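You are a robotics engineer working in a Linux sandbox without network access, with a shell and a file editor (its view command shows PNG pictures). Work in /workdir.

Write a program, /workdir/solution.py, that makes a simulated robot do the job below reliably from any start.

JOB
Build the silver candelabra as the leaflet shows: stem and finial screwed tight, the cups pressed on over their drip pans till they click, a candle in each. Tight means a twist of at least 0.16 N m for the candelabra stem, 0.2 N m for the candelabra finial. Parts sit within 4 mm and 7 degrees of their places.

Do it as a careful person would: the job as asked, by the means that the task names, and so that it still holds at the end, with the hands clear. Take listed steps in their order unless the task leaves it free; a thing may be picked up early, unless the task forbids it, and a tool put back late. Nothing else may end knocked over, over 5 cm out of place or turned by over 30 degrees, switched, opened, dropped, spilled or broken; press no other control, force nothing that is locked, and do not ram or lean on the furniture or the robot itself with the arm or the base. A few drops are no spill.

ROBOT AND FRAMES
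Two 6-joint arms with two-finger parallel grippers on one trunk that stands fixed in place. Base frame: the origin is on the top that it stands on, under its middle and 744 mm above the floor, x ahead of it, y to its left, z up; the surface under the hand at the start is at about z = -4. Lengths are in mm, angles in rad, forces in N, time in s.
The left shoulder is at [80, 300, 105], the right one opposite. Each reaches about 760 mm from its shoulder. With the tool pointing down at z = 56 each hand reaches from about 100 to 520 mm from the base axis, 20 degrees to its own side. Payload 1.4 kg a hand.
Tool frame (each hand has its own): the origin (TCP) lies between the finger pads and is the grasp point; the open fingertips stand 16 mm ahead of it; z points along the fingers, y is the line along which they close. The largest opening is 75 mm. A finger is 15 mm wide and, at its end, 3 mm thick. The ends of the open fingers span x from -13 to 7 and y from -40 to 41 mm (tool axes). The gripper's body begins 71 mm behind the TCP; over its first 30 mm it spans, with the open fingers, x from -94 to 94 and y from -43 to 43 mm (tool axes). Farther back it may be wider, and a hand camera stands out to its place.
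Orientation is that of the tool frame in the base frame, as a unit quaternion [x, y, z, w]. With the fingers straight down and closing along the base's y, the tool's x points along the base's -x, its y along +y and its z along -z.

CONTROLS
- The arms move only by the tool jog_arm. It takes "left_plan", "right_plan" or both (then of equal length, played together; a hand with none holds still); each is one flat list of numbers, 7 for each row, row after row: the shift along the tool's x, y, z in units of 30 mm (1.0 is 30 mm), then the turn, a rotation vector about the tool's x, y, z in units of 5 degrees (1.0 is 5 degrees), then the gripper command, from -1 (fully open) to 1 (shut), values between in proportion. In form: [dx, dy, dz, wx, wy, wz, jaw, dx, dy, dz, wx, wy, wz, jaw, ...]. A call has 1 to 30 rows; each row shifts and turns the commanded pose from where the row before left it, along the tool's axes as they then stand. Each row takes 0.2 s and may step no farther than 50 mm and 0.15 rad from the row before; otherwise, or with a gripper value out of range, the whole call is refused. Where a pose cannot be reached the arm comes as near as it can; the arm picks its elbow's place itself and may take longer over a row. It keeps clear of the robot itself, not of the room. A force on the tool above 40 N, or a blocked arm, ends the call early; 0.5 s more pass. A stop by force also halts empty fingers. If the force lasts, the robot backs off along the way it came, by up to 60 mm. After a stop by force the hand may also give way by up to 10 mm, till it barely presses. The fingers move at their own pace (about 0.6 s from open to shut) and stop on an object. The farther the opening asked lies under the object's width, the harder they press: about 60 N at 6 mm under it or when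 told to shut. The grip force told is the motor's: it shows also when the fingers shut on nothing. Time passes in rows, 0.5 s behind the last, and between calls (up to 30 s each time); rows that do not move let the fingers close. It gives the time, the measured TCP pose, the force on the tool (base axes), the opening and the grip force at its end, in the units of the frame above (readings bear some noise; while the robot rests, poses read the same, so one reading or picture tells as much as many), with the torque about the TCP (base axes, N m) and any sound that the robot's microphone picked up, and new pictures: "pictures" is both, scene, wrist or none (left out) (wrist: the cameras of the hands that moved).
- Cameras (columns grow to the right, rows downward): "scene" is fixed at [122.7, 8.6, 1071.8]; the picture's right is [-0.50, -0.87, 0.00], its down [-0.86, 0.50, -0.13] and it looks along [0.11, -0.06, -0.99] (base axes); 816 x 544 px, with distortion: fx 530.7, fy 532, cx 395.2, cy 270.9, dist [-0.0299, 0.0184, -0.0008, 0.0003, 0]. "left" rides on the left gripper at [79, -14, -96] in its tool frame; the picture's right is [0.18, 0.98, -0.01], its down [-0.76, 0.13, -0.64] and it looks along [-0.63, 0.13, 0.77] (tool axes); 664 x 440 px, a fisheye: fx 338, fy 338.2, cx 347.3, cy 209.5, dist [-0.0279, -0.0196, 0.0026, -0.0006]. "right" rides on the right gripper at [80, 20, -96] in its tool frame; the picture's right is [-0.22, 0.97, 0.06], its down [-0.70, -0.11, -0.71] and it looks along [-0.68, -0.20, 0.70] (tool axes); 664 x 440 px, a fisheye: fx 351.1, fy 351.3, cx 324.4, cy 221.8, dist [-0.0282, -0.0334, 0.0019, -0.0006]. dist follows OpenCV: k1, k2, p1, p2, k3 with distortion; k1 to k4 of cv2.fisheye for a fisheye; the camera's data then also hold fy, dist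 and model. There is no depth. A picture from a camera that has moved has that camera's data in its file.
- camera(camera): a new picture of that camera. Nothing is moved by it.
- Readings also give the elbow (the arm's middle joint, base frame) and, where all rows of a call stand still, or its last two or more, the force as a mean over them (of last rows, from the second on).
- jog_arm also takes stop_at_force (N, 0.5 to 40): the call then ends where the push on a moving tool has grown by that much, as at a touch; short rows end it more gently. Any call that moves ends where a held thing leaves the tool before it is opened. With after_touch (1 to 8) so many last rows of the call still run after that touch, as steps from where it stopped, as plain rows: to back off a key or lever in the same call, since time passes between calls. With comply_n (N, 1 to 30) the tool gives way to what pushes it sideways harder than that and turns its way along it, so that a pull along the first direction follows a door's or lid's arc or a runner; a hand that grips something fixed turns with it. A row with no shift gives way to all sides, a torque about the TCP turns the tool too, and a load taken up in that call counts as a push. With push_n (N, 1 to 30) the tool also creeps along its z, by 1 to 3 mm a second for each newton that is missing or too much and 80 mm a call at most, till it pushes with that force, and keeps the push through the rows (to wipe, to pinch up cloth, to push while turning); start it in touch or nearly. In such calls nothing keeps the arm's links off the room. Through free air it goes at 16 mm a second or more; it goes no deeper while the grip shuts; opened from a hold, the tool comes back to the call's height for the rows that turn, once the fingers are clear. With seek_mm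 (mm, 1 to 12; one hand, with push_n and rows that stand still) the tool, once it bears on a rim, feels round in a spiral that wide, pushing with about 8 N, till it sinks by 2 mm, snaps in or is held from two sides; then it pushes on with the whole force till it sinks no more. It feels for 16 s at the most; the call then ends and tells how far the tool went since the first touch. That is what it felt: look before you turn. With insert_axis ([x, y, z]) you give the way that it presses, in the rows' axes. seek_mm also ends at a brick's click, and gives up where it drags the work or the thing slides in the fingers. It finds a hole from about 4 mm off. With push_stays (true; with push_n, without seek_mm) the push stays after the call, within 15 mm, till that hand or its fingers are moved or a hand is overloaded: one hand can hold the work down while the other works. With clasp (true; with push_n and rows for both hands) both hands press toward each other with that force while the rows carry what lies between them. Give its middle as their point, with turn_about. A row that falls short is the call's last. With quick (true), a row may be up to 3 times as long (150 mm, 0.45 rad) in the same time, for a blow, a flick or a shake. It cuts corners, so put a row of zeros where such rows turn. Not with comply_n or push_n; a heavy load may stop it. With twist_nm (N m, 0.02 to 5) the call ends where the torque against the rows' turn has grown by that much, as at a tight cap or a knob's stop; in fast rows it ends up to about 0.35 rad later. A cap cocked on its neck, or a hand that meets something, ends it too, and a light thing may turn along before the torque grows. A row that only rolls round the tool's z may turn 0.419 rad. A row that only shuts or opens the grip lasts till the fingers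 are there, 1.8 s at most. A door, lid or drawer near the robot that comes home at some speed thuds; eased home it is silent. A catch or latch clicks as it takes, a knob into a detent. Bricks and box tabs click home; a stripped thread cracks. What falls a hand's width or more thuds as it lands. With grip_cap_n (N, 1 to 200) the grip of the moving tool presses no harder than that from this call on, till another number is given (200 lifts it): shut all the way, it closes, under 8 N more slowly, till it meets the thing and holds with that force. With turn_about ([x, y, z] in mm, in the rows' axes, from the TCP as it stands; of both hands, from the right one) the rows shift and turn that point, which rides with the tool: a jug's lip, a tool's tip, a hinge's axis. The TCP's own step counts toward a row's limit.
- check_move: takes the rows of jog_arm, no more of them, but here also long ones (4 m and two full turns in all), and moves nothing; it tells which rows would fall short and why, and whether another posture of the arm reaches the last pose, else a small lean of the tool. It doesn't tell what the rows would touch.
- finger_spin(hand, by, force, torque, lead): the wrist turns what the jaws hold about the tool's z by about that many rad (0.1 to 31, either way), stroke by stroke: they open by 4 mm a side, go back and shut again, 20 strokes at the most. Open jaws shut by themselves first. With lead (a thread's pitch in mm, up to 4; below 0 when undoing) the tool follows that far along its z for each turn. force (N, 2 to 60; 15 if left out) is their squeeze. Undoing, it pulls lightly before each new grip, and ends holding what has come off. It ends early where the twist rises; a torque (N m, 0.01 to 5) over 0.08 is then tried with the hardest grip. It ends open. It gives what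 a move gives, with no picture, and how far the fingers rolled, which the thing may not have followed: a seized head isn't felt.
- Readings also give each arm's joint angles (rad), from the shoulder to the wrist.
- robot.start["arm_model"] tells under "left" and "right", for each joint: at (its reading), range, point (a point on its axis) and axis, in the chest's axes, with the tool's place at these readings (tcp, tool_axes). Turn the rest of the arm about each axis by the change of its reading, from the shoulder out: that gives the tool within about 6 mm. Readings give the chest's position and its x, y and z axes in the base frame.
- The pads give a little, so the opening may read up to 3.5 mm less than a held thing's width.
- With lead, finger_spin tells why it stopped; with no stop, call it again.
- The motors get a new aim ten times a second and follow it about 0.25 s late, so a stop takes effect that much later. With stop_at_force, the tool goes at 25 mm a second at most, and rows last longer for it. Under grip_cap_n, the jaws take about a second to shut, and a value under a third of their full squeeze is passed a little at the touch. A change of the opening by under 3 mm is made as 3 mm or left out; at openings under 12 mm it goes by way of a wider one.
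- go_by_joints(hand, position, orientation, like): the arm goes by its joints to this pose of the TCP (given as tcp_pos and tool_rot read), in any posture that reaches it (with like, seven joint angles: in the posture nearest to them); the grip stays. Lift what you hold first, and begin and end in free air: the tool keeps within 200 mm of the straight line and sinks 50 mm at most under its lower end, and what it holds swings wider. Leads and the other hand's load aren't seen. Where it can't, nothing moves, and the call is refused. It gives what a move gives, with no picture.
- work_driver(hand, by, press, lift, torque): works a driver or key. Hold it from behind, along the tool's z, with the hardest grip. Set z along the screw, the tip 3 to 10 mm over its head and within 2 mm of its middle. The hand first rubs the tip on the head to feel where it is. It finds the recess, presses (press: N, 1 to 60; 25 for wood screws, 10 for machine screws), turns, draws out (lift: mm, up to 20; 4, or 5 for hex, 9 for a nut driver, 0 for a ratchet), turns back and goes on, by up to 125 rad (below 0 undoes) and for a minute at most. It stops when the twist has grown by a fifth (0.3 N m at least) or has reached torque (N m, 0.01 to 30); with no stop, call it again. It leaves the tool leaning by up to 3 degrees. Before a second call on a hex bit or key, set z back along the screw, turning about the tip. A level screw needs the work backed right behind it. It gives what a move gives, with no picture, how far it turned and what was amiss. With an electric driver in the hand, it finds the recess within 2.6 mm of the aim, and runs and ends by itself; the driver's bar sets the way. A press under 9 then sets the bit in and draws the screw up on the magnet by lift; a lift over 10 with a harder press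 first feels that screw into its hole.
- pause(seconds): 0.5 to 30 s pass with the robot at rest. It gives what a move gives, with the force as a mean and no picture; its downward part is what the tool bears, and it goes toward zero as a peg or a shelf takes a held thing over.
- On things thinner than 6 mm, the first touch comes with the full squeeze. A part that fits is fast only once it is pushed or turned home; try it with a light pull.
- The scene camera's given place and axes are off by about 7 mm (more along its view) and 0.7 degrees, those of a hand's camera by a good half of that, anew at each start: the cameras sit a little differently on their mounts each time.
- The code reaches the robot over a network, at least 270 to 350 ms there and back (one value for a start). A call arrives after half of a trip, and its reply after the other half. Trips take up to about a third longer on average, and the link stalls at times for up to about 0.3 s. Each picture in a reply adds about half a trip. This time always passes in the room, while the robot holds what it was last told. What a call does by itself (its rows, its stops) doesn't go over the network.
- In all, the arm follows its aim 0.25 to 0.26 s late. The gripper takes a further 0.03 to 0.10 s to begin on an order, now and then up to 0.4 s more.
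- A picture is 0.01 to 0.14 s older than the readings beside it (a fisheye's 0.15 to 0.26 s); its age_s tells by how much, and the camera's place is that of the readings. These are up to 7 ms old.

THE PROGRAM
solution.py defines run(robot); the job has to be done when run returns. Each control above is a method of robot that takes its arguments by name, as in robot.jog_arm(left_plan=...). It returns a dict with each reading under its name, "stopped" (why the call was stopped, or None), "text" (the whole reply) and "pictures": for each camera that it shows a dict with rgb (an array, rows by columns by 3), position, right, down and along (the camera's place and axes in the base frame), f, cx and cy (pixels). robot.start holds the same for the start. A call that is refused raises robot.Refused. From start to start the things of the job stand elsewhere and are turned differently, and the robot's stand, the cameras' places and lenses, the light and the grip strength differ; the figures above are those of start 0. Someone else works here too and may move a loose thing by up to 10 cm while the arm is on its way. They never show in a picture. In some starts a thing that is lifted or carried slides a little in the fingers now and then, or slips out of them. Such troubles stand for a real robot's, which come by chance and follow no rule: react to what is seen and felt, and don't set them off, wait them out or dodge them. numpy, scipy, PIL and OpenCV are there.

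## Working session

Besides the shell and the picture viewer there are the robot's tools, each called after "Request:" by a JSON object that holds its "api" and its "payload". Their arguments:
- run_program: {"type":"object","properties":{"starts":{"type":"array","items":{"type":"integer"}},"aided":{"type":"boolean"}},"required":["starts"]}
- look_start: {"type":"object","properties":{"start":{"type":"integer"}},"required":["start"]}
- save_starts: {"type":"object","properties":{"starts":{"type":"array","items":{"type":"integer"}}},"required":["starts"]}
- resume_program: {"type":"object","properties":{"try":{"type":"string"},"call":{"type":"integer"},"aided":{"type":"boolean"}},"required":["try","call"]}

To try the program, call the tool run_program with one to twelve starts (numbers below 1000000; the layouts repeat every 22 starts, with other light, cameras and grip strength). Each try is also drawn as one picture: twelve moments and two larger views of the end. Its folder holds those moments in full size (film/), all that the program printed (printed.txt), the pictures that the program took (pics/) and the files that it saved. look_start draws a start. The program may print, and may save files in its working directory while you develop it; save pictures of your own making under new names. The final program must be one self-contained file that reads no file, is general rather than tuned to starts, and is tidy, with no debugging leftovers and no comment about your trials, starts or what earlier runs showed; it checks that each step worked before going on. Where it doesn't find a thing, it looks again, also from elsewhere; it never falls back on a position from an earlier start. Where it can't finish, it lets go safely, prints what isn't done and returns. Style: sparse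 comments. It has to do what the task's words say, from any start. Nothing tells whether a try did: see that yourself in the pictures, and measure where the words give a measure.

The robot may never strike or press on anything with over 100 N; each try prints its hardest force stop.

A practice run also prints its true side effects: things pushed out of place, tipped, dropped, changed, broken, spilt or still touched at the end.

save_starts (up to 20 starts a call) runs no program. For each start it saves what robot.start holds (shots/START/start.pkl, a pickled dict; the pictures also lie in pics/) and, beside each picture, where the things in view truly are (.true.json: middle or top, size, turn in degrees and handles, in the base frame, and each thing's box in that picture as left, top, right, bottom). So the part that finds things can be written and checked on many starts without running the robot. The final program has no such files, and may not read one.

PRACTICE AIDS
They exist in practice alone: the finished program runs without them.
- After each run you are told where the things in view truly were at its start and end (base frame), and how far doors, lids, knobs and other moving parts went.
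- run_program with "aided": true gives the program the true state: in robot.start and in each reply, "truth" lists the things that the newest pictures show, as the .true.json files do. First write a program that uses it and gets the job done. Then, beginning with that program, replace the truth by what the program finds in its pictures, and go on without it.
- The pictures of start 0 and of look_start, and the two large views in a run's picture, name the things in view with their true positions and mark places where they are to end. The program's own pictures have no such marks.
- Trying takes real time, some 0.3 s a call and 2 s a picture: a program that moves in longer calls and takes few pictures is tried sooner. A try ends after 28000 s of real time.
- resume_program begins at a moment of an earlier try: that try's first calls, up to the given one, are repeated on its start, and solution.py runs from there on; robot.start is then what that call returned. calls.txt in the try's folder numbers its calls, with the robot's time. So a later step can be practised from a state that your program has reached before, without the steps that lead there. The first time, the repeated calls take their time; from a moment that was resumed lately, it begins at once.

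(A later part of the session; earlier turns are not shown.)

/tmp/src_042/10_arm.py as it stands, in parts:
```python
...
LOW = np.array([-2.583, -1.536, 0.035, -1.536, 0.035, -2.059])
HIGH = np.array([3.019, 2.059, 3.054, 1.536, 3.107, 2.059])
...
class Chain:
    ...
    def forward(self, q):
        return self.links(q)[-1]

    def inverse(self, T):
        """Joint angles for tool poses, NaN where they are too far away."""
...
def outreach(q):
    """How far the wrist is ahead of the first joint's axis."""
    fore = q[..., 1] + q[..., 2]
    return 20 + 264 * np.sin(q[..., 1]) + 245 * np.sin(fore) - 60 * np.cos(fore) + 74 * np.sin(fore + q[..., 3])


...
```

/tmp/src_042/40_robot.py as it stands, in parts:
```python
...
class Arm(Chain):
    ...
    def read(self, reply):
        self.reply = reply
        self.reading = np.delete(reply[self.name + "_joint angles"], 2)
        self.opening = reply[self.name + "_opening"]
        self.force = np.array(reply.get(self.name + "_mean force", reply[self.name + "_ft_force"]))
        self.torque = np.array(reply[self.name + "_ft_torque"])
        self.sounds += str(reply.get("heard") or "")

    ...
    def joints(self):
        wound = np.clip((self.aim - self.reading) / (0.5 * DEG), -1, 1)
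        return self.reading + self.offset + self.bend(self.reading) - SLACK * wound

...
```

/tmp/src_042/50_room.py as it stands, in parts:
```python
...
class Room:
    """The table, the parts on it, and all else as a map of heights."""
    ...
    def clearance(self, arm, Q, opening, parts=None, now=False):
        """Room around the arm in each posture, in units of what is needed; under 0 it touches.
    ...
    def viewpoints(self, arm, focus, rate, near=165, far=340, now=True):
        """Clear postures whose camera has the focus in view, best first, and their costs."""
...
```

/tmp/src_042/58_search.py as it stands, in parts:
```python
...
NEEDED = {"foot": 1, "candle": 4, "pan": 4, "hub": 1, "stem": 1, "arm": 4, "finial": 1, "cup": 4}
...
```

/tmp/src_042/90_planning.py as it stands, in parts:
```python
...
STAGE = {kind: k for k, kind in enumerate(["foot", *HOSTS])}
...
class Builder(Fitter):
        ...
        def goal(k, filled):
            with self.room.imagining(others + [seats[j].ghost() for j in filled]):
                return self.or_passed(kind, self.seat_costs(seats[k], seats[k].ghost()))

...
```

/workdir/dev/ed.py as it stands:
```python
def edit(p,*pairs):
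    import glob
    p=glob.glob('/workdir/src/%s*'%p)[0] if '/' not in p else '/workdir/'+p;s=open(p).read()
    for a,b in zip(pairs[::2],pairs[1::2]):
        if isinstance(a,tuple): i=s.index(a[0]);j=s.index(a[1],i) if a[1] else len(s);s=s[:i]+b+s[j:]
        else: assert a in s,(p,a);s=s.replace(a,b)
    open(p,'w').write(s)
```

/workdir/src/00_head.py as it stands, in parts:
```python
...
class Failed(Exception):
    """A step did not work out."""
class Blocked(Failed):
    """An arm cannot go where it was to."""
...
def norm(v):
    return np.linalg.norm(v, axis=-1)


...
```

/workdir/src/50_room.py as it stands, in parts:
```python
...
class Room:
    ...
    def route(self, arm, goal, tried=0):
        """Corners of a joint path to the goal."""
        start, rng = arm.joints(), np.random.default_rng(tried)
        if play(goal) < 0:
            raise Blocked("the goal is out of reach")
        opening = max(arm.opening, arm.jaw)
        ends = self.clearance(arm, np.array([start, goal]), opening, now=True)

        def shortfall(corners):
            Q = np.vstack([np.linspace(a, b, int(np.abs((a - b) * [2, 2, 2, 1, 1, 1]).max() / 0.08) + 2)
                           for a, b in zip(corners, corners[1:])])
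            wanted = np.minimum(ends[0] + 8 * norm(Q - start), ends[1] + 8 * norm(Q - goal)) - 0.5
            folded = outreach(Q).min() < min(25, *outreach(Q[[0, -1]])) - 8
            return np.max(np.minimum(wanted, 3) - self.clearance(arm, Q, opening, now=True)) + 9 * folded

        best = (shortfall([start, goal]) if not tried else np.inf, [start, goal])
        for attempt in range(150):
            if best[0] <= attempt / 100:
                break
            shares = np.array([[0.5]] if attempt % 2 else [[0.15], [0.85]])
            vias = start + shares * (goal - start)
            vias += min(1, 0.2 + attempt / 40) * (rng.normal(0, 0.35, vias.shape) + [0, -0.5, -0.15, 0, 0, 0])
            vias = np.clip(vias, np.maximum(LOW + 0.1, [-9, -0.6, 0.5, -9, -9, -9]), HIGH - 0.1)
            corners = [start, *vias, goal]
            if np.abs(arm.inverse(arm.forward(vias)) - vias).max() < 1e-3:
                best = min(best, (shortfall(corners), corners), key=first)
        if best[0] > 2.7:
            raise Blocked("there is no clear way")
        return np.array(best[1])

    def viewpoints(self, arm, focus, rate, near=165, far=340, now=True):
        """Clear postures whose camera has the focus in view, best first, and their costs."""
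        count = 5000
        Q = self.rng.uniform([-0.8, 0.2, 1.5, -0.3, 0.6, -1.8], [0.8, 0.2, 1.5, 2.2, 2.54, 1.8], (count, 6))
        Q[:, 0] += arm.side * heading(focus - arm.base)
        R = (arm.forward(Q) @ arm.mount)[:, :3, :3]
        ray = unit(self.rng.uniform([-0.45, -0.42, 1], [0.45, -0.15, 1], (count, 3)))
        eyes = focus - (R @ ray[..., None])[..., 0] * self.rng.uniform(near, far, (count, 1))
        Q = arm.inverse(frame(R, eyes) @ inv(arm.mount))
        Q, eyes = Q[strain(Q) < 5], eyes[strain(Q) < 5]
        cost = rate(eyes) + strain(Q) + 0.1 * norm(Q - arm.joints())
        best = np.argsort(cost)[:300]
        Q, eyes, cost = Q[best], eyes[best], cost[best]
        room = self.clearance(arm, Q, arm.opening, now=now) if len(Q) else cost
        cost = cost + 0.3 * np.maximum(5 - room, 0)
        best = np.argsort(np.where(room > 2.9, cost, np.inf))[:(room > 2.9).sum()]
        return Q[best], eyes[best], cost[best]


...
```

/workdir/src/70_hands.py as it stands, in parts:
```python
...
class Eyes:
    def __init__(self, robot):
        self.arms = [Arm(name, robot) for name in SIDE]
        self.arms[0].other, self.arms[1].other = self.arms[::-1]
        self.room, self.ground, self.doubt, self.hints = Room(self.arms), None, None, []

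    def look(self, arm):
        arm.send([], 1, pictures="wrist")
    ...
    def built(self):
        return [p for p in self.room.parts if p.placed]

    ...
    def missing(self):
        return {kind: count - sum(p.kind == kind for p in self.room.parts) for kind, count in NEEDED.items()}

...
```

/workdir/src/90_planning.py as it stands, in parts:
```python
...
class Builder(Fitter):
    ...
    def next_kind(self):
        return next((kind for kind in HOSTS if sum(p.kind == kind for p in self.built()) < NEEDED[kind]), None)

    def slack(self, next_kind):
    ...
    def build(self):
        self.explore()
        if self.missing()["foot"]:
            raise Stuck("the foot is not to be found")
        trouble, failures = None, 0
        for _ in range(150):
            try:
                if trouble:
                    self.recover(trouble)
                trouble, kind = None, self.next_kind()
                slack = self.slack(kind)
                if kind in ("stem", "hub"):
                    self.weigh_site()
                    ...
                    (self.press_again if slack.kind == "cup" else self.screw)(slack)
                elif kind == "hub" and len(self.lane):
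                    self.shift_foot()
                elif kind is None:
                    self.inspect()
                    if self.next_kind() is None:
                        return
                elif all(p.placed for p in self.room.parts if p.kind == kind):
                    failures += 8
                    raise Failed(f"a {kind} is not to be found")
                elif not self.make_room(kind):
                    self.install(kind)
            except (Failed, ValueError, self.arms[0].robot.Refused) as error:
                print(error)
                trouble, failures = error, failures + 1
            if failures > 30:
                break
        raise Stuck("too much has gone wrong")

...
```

```bash
cd /workdir && cat > /tmp/e.py <<'EOF'
exec(open('/workdir/dev/ed.py').read())
edit('70','''Room(self.arms), None, None, []
''','''Room(self.arms), None, None, []
        self.wanted = dict(NEEDED)
''',
'''{kind: count - sum(p.kind == kind for p in self.room.parts) for kind, count in NEEDED.items()}''',
'''{kind: max(count - sum(p.kind == kind for p in self.room.parts), 0) for kind, count in self.wanted.items()}''')
edit('90','''for p in self.built()) < NEEDED[kind]), None)
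''','''for p in self.built()) < self.wanted[kind]), None)

    def do_without(self, kind):
        """Gives up the parts of that kind that are not on yet, and all that would rest on them."""
        for later in list(STAGE)[STAGE[kind]:]:
            self.wanted[later] = sum(p.kind == kind for p in self.built())
''',
"trouble, failures = None, 0","trouble, failures, sought = None, 0, []",
'''                    failures += 8
                    raise Failed(f"a {kind} is not to be found")
''','''                    sought.append(kind)
                    if sought.count(kind) > 3:
                        self.do_without(kind)
                    raise Failed(f"the next {kind} is not to be found")
''')
edit('50',('        def shortfall(corners):','    def viewpoints('),'''        def postures(corners):
            return np.vstack([np.linspace(a, b, int(np.abs((a - b) * [2, 2, 2, 1, 1, 1]).max() / 0.08) + 2)
                              for a, b in zip(corners, corners[1:])])

        def shortfall(corners):
            Q, vias = postures(corners), corners[1:-1]
            if not np.all(np.abs(arm.inverse(arm.forward(vias)) - vias) < 1e-3):
                return np.inf
            wanted = np.minimum(ends[0] + 8 * norm(Q - start), ends[1] + 8 * norm(Q - goal)) - 0.5
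            folded = outreach(Q).min() < min(25, *outreach(Q[[0, -1]])) - 8
            return np.max(np.minimum(wanted, 3) - self.clearance(arm, Q, opening, now=True)) + 9 * folded

        def peak(corners):
            return arm.forward(postures(corners))[:, 2, 3].max()

        best = (np.inf if tried else shortfall(direct), direct)
        for attempt in range(150):
            if best[0] <= attempt / 100:
                break
            shares = np.array([[0.5]] if attempt % 2 else [[0.15], [0.85]])
            vias = start + shares * (goal - start)
            vias += min(1, 0.2 + attempt / 40) * (rng.normal(0, 0.35, vias.shape) + [0, -0.5, -0.15, 0, 0, 0])
            corners = np.array([start, *np.clip(vias, low, high), goal])
            best = min(best, (shortfall(corners), corners), key=first)
        lack, corners = best
        if lack > 2.7:
            raise Blocked("there is no clear way")
        for _ in range(0 if arm.part is None else 60):
            lower = corners.copy()
            lower[1:-1] = np.clip(lower[1:-1] + rng.normal(0, 0.15, lower[1:-1].shape), low, high)
            if 220 < peak(lower) < peak(corners) - 15 and shortfall(lower) <= max(lack, -0.4):
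                corners = lower
        return corners

''','''        """Corners of a joint path to the goal."""
        start, rng = arm.joints(), np.random.default_rng(tried)
''','''        """Corners of a joint path to the goal. A part is not carried higher than need be."""
        start, rng = arm.joints(), np.random.default_rng(tried)
        low, high = np.maximum(LOW + 0.1, [-9, -0.6, 0.5, -9, -9, -9]), HIGH - 0.1
''','''        opening = max(arm.opening, arm.jaw)
        ends = self.clearance(arm, np.array([start, goal]), opening, now=True)
''','''        opening, direct = max(arm.opening, arm.jaw), np.array([start, goal])
        ends = self.clearance(arm, direct, opening, now=True)
''')
EOF
python3 /tmp/e.py; export OMP_NUM_THREADS=1; (timeout 550 python3 dev/mock.py -e 7 > /tmp/m1.txt 2>&1 &) ; timeout 550 python3 dev/mock.py -e 0 2>&1 | tr -s ' ' | cut -c1-700; sleep 10; cat /tmp/m1.txt | tr -s ' ' | cut -c1-700
```

```text
0 cpu149 t1185 stL r155 huL_ huR fiL_[5,0] fiL l125 arL arR[1,4] arR arL[2,10] M9 H <385,284,344 z283> paR paL <252,211,310 z296> paR paR cuR p61 cuR p67 cuL <294,252,314 z483> p72 cuR_ <10,-40,322 z296> cuL p59 caR <86,86,372 z289> caR <82,54,306 z302> caL <118,118,316 z445> caR <89,-42,238 z362>
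7 cpu144 t1184 stR r170 huR fiR r135 arL arR[0,4] arR[1,6] M6 H <285,285,325 z323> arR[1,6] M5 H paR paR paR paR cuR p66 cuR_ cuR p53 cuR_[4,0] cuR <316,185,297 z268> p62 cuR_[8,0] <80,80,297 z319> cuR p38 caR <82,82,381 z288> caR <74,61,396 z289> caR <74,74,277 z310> caR <86,86,294 z289>
```

```bash
cd /workdir && cat src/50_room.py && diff src/50_room.py /tmp/src_042/50_room.py; for f in src/*.py; do cmp $f /tmp/src_042/$(basename $f); done
```

```text
# ---------------------------------------------------------------- keeping clear

def finger_points():
    points = []
    for z in (16, 11, 5, -2, -9, -16, -24, -33, -43, -54):
        edge = np.interp(-z, [-16, -5, 2, 15, 30, 40, 47], [-6, -13, -18, -32, -50, -70, -94])
        for x in np.linspace(edge, 7.5, int((7.5 - edge) / (9.5 - 0.2 * z)) + 2):
            points += [(x, 0, z), (x, min(8.6 - 0.35 * z, 26), z)]
    return np.array(points)


def beads(a, b, count, radius):
    return columns(np.linspace(a, b, count), [radius])


FINGER_POINTS = finger_points()
STAND = np.vstack([beads((60, y - 80, 30), (60, y + 80, 30), 5, 45) for y in (-300, 300)] + [(-20, 0, 60, 70)])
PARKED = np.array([-0.7, -0.35, 1.8, 0.95, np.pi / 2, 0])


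def arm_balls(arm, q):
    """Centres and radii of balls that cover the arm, the hand and its camera."""
    camera = (88, 17 * arm.side, -106)
    by_link = ([beads((0, -16, z), (0, 16, z), 2, 31) for z in np.linspace(0, 264, 8)],
               [beads((50, 0, 55), (245, 0, 60), 6, 36)],
               [beads((50, 0, -74), (78, 0, -74), 2, 35), beads((40, 0, -25), (40, 0, -25), 1, 30)],
               [beads((-44, 0, -95), (-44, 0, -175), 4, 32), beads(camera, camera, 1, 20),
                beads((0, 0, -110), camera, 5, 9)] + [beads((-84, y, -74), (-3, y, -74), 5, 12) for y in (-33, 0, 33)])
    by_link = [np.vstack(balls) for balls in by_link]
    return (np.concatenate([apply(T, balls[:, :3]) for T, balls in zip(arm.links(q), by_link)], -2),
            np.concatenate([balls[:, 3] for balls in by_link]))


def elbow_room(arm, Q, opening, now=False):
    """How far the arm is from where the robot stops it for its own sake, in units of 8 mm."""
    def body(arm, Q, opening):
        corners = FINGER_CORNERS[[1, 5, 7]] + np.broadcast_to(opening, len(Q))[:, None, None] * [0, 0.5, 0]
        corners = np.hstack([corners, corners[:, :2].mean(1, keepdims=True)])
        balls, radii = arm_balls(arm, Q)
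        return np.hstack([balls, apply(arm.forward(Q), np.hstack([corners, corners * [1, -1, 1]]))]), np.r_[radii, [9] * 8]

    other, least = arm.other, np.inf
    postures = np.array([other.joints(), *other.next_postures] if now else [PARKED])
    (mine, radii), theirs = body(arm, Q, opening), body(other, postures, other.opening if now else 14)[0].reshape(-1, 3)
    wide = np.tile(radii + np.where(np.arange(len(radii)) < 22, 26, 10), len(postures))
    for centres, radius, start in ((theirs, wide, 8), (mine[:, :14], radii[:14] + 7, 22), (mine[:, :14], radii[:14] + 14, -8),
                                   (STAND[:, :3], STAND[:, 3], 16)):
        A, B = mine[:, start:], np.swapaxes(centres, -1, -2)
        squares = (A * A).sum(-1, keepdims=True) - 2 * A @ B + (B * B).sum(-2, keepdims=True)
        least = np.minimum(least, ((np.sqrt(np.abs(squares)) - radius).min(-1) - radii[start:]).min(-1))
    return least / 8


def robot_in(view):
    """The robot's own bodies as they stood for that view."""
    arm, other = view.arm, view.arm.other
    balls, radii = arm_balls(arm, view.joints[0])
    return [*hand_bodies(view.pose @ inv(arm.mount), view.openings[0]), (Balls(balls[:14], radii[:14]), np.eye(4)),
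            *hand_bodies(other.forward(view.joints[1]), view.openings[1]),
            (Balls(*arm_balls(other, view.joints[1])), np.eye(4))]


class Room:
    """The table, the parts on it, and all else as a map of heights."""
    CELL, CORNER, SIZE = 8.0, np.array([-120.0, -920.0]), (124, 214)

    def __init__(self, arms):
        self.arms, self.parts, self.fixtures, self.rng = arms, [], [Part("mast", np.eye(4))], np.random.default_rng(1)
        ahead = table_grid(self.CELL, 0)[..., 0]
        self.set_map(0.0, np.where(ahead > 540, 300, 112) * (ahead > 60))

    def set_map(self, table, heights):
        self.table, self.heights = table, heights
        solid = (np.arange(48) + 0.5) * self.CELL < heights[..., None]
        solid[0, 0, 0] = True
        self.gap = np.float32(ndimage.distance_transform_edt(~solid) - 0.5 * ndimage.distance_transform_edt(solid)) * self.CELL

    @contextlib.contextmanager
    def imagining(self, parts):
        real, self.parts = self.parts, parts
        try:
            yield
        finally:
            self.parts = real

    def cells(self, P):
        at = ((P - [*self.CORNER, self.table]) / self.CELL).astype(int)
        return tuple(np.moveaxis(np.clip(at, 0, np.array(self.gap.shape) - 1), -1, 0))

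    def distance(self, P, reach, parts):
        """Distance from points to the nearest thing; beyond their reach it may be too large."""
        d = np.minimum(self.gap[self.cells(P)], P[..., 2] - self.table)
        bottom = P[..., 2] - reach
        at = np.nonzero(bottom < max((p.top for p in parts), default=0))
        order = np.argsort(bottom[at])
        at = tuple(a[order] for a in at)
        X, bottom, reach, least = P[at], bottom[at], np.broadcast_to(reach, d.shape)[at], d[at]
        for part in parts:
            offset = X[:np.searchsorted(bottom, part.top)] - part.centre
            near = np.nonzero(offset[:, 0] ** 2 + offset[:, 1] ** 2 < (part.breadth + reach[:len(offset)]) ** 2)[0]
            if len(near):
                least[near] = np.minimum(least[near], part.shape.distance((X[near] - part.pose[:3, 3]) @ part.pose[:3, :3]))
        d[at] = least
        return d

    def bed(self, part):
        """Lets a loose part down on what it lies on."""
        steps = np.arange(-7, 4, 0.5)[:, None] * UP
        clear = self.distance(apply(part.pose, part.shape.sparse) + steps[:, None], 10, self.fixtures).min(1) > -0.3
        if clear.any() and not clear[0]:
            part.pose = shifted(part.pose, steps[clear.argmax()])

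    def grounding(self, tools, width):
        """1 where the spot that the fingers take lies on something, down to 0 where it is well in the air."""
        return np.clip((12 + width / 2 - self.distance(apply(tools, 12.5 * UP), 40, self.fixtures)) / 8, 0, 1)

    def sight(self, point, eyes, parts):
        """The least room along the lines from the point to the eyes."""
        return self.distance(point + (eyes - point)[:, None] * np.linspace(0.1, 0.8, 12)[:, None], 20, parts).min(1)

    def clearance(self, arm, Q, opening, parts=None, now=False):
        """Room around the arm in each posture, in units of what is needed; under 0 it touches.

        Unless it is for now, the hand is empty and the other arm parked."""
        parts = [p for p in self.parts if p is not arm.part] if parts is None else parts
        tool = arm.forward(Q)
        finger = FINGER_POINTS + np.broadcast_to(opening, len(Q))[:, None, None] * [0, 0.5, 0]
        balls, radii = arm_balls(arm, Q)
        points = [balls[:, 8:], apply(tool, finger), apply(tool, finger * [1, -1, 1])]
        need = [np.where(radii[8:] > 30, 10, 6), *[1 + 0.06 * norm(FINGER_POINTS - 16 * UP)] * 2]
        if now and arm.part is not None:
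            points.append(apply(tool @ arm.hold, arm.part.shape.sparse[::3]))
            need.append(np.full(points[-1].shape[1], 6))
        P, need = np.concatenate(points, 1), np.concatenate(need)
        size = np.r_[radii[8:], np.zeros(len(need) - len(radii[8:]))]
        d = self.distance(P, size + 5 * need, parts + self.fixtures)
        return np.minimum(((d - size) / need).min(1), elbow_room(arm, Q, opening, now))

    def route(self, arm, goal, tried=0):
        """Corners of a joint path to the goal. A part is not carried higher than need be."""
        start, rng = arm.joints(), np.random.default_rng(tried)
        low, high = np.maximum(LOW + 0.1, [-9, -0.6, 0.5, -9, -9, -9]), HIGH - 0.1
        if play(goal) < 0:
            raise Blocked("the goal is out of reach")
        opening, direct = max(arm.opening, arm.jaw), np.array([start, goal])
        ends = self.clearance(arm, direct, opening, now=True)

        def postures(corners):
            return np.vstack([np.linspace(a, b, int(np.abs((a - b) * [2, 2, 2, 1, 1, 1]).max() / 0.08) + 2)
                              for a, b in zip(corners, corners[1:])])

        def shortfall(corners):
            Q, vias = postures(corners), corners[1:-1]
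            if not np.all(np.abs(arm.inverse(arm.forward(vias)) - vias) < 1e-3):
                return np.inf
            wanted = np.minimum(ends[0] + 8 * norm(Q - start), ends[1] + 8 * norm(Q - goal)) - 0.5
            folded = outreach(Q).min() < min(25, *outreach(Q[[0, -1]])) - 8
            return np.max(np.minimum(wanted, 3) - self.clearance(arm, Q, opening, now=True)) + 9 * folded

        def peak(corners):
            return arm.forward(postures(corners))[:, 2, 3].max()

        best = (np.inf if tried else shortfall(direct), direct)
        for attempt in range(150):
            if best[0] <= attempt / 100:
                break
            shares = np.array([[0.5]] if attempt % 2 else [[0.15], [0.85]])
            vias = start + shares * (goal - start)
            vias += min(1, 0.2 + attempt / 40) * (rng.normal(0, 0.35, vias.shape) + [0, -0.5, -0.15, 0, 0, 0])
            corners = np.array([start, *np.clip(vias, low, high), goal])
            best = min(best, (shortfall(corners), corners), key=first)
        lack, corners = best
        if lack > 2.7:
            raise Blocked("there is no clear way")
        for _ in range(0 if arm.part is None else 60):
            lower = corners.copy()
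            lower[1:-1] = np.clip(lower[1:-1] + rng.normal(0, 0.15, lower[1:-1].shape), low, high)
            if 220 < peak(lower) < peak(corners) - 15 and shortfall(lower) <= max(lack, -0.4):
                corners = lower
        return corners

    def viewpoints(self, arm, focus, rate, near=165, far=340, now=True):
        """Clear postures whose camera has the focus in view, best first, and their costs."""
        count = 5000
        Q = self.rng.uniform([-0.8, 0.2, 1.5, -0.3, 0.6, -1.8], [0.8, 0.2, 1.5, 2.2, 2.54, 1.8], (count, 6))
        Q[:, 0] += arm.side * heading(focus - arm.base)
        R = (arm.forward(Q) @ arm.mount)[:, :3, :3]
        ray = unit(self.rng.uniform([-0.45, -0.42, 1], [0.45, -0.15, 1], (count, 3)))
        eyes = focus - (R @ ray[..., None])[..., 0] * self.rng.uniform(near, far, (count, 1))
        Q = arm.inverse(frame(R, eyes) @ inv(arm.mount))
        Q, eyes = Q[strain(Q) < 5], eyes[strain(Q) < 5]
        cost = rate(eyes) + strain(Q) + 0.1 * norm(Q - arm.joints())
        best = np.argsort(cost)[:300]
        Q, eyes, cost = Q[best], eyes[best], cost[best]
        room = self.clearance(arm, Q, arm.opening, now=now) if len(Q) else cost
        cost = cost + 0.3 * np.maximum(5 - room, 0)
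        best = np.argsort(np.where(room > 2.9, cost, np.inf))[:(room > 2.9).sum()]
        return Q[best], eyes[best], cost[best]


# ---------------------------------------------------------------- choosing holds

BACK, DETOUR, HOPELESS = frame(p=(0, 0, -45)), 3.0, 40
PADS = np.array([(7.5, 0, 16), (-6, 0, 16), (7.5, 4, 2), (-15, 4, 2), (7.5, 10, -14), (-12, 10, -14), (-31, 10, -14)])
HAND_BALLS = np.array([(-44, 0, -105, 42), (-44, 0, -170, 42), (88, 17, -106, 20), (40, 8, -108, 12),
                       *((x, y, -74, 12) for x in (-84, -3) for y in (-33, 33))])
HAND_CORNERS = np.array([(7.5, 0, 16), (-6, 0, 16), (-94, 26, -47), (7.5, 36, -66), (-76, 0, -180), (105, 15, -95)])


def strain(q, margin=0.0):
    """The cost of postures near the joints' ends or stretched out."""
    stretched = np.maximum(0.62 + 3.5 * margin - q[..., 2], 0) / 0.2 + np.maximum(np.abs(q[..., 4] - np.pi / 2) - 0.9, 0) / 0.3
    cramped = np.maximum(0.25 + margin - play(q), 0) / (0.25 - margin)
    folded = np.maximum(60 - outreach(q), 0) / 25
    return np.where((play(q) > 0.04) & (folded < 1.5), cramped ** 2 + stretched ** 2 + folded ** 2, np.inf)


def crowding(clearance):
    return np.maximum(2.5 - clearance, 0) ** 2 / 3 + 8 * np.maximum(0.3 - clearance, 0)


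def lowest(tool, opening):
    """The height of the hand's lowest corner."""
    x, y, z, height = np.moveaxis(tool[..., 2, :], -1, 0)
    return height + (np.stack([x, -abs(y), z], -1) @ HAND_CORNERS.T).min(-1) - abs(y) * opening / 2


def lies(pose):
    return 0.6 < tilt(pose) < 2.5


def wedge(tool):
    """Where one finger is much the lower, the shift that brings it close up to the part."""
    return 4.5 * np.sign(tool[..., 2:3, 1]) * np.clip(4 * abs(tool[..., 2:3, 1]) - 1, 0, 1) * tool[..., :3, 1]


def hold_costs(room, arm, part, pose, lift, wanted=slice(None), holds=None, roughly=False, margin=0.0):
    """What it costs this arm to have the part at that pose in each grasp, and to come and go."""
    grasps = GRASPS[part.kind]
    opening, itself, wedging = np.array([0 if arm.part is None else arm.opening + 12]), [], 1
    if holds is None:
        holds, opening, itself = grasps.poses[wanted], grasps.opening[wanted], [Part(part.kind, pose)]
        wedging = ~grasps.proper[wanted][:, None]
    tool = pose @ holds
    grounding = room.grounding(tool, grasps.width[0]) if lies(pose) else np.zeros(tool.shape[:2])
    tool[..., :3, 3] += wedge(tool) * (wedging * grounding)[..., None]
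    height = lowest(tool, opening[:, None]) - room.table
    at = (tool[..., 2, 2] < 0.2) & (height > -3)
    Q, cost = np.zeros((3, *at.shape, 6)), np.full(at.shape, np.inf)
    Q[:, at] = arm.inverse(np.stack([tool[at], tool[at] @ BACK, shifted(tool[at], lift)]))
    roll = abs(tool[at][:, 2, 1]) * lies(pose)
    cost[at] = strain(Q[:, at], margin).max(0)
    cost[at] += ((roll / 0.35) ** 2 + 100 * np.maximum(roll - 0.75, 0)) * np.maximum(grounding[at] ** 3, 0.35)
    if roughly:
        return cost + crowding(height)
    others = [p for p in room.parts if p is not part and norm(p.centre - pose[:3, 3]) < 450]
    for q, parts in ((Q[0], others + itself), (Q[1], others), (Q[2], others)):
        places = np.argwhere(cost < HOPELESS)
        for start in range(0, len(places), 100):
            at = tuple(places[start:start + 100].T)
            cost[at] += crowding(room.clearance(arm, q[at], opening[at[0]], parts) - 7 * margin)
    return np.where(cost < HOPELESS, cost, np.inf)


def passing_cost(giver, given, taken, width):
    """The cost of passing a part from hand to hand between those tool poses."""
    def gap(mine, theirs, radii):
        between = cdist(apply(other, theirs).reshape(-1, 3), mine).reshape(*other.shape[:-2], len(mine), -1)
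        return (between - np.add.outer(radii, radii)).min((-2, -1))

    other = inv(given) @ taken
    fingers = gap(*[np.vstack([(PADS + [0, width / 2 + spare, 0]) * [1, s, 1] for s in (-1, 1)]) for spare in (0, 9)], 0)
    bodies = gap(*[HAND_BALLS[:, :3] * [1, s * giver.side, 1] for s in (1, -1)], HAND_BALLS[:, 3])
    crossed = np.maximum(giver.side * other[..., 1, 2], 0) ** 2 + np.maximum(-giver.side * other[..., 2, 1], 0) ** 2
    return DETOUR + (24 / (fingers + 1)) ** 3 + crowding(bodies / 8 - 1.5) + ((tilt(other) - 1.75) / 0.65) ** 2 + 3 * crossed


def lift_for(part):
    """How far a part goes straight up before it is free."""
    return 35 if tilt(part.pose) < 0.5 and (part.kind in ("arm", "candle") or part.centre[2] > 70) else 14
142c142
<         """Corners of a joint path to the goal. A part is not carried higher than need be."""
---
>         """Corners of a joint path to the goal."""
144d143
<         low, high = np.maximum(LOW + 0.1, [-9, -0.6, 0.5, -9, -9, -9]), HIGH - 0.1
147,152c146,147
<         opening, direct = max(arm.opening, arm.jaw), np.array([start, goal])
<         ends = self.clearance(arm, direct, opening, now=True)
< 
<         def postures(corners):
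<             return np.vstack([np.linspace(a, b, int(np.abs((a - b) * [2, 2, 2, 1, 1, 1]).max() / 0.08) + 2)
<                               for a, b in zip(corners, corners[1:])])
---
>         opening = max(arm.opening, arm.jaw)
>         ends = self.clearance(arm, np.array([start, goal]), opening, now=True)
155,157c150,151
<             Q, vias = postures(corners), corners[1:-1]
<             if not np.all(np.abs(arm.inverse(arm.forward(vias)) - vias) < 1e-3):
<                 return np.inf
---
>             Q = np.vstack([np.linspace(a, b, int(np.abs((a - b) * [2, 2, 2, 1, 1, 1]).max() / 0.08) + 2)
>                            for a, b in zip(corners, corners[1:])])
162,165c156
<         def peak(corners):
<             return arm.forward(postures(corners))[:, 2, 3].max()
< 
<         best = (np.inf if tried else shortfall(direct), direct)
---
>         best = (shortfall([start, goal]) if not tried else np.inf, [start, goal])
172,175c163,167
<             corners = np.array([start, *np.clip(vias, low, high), goal])
<             best = min(best, (shortfall(corners), corners), key=first)
<         lack, corners = best
<         if lack > 2.7:
---
>             vias = np.clip(vias, np.maximum(LOW + 0.1, [-9, -0.6, 0.5, -9, -9, -9]), HIGH - 0.1)
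>             corners = [start, *vias, goal]
>             if np.abs(arm.inverse(arm.forward(vias)) - vias).max() < 1e-3:
>                 best = min(best, (shortfall(corners), corners), key=first)
>         if best[0] > 2.7:
177,182c169
<         for _ in range(0 if arm.part is None else 60):
<             lower = corners.copy()
<             lower[1:-1] = np.clip(lower[1:-1] + rng.normal(0, 0.15, lower[1:-1].shape), low, high)
<             if 220 < peak(lower) < peak(corners) - 15 and shortfall(lower) <= max(lack, -0.4):
<                 corners = lower
<         return corners
---
>         return np.array(best[1])
src/26_grasps.py /tmp/src_042/26_grasps.py differ: byte 3931, line 81
src/50_room.py /tmp/src_042/50_room.py differ: byte 7445, line 142
src/70_hands.py /tmp/src_042/70_hands.py differ: byte 573, line 15
src/90_planning.py /tmp/src_042/90_planning.py differ: byte 18790, line 333cmp: EOF on ‘src/00_head.py’ after byte 2594, line 113
```

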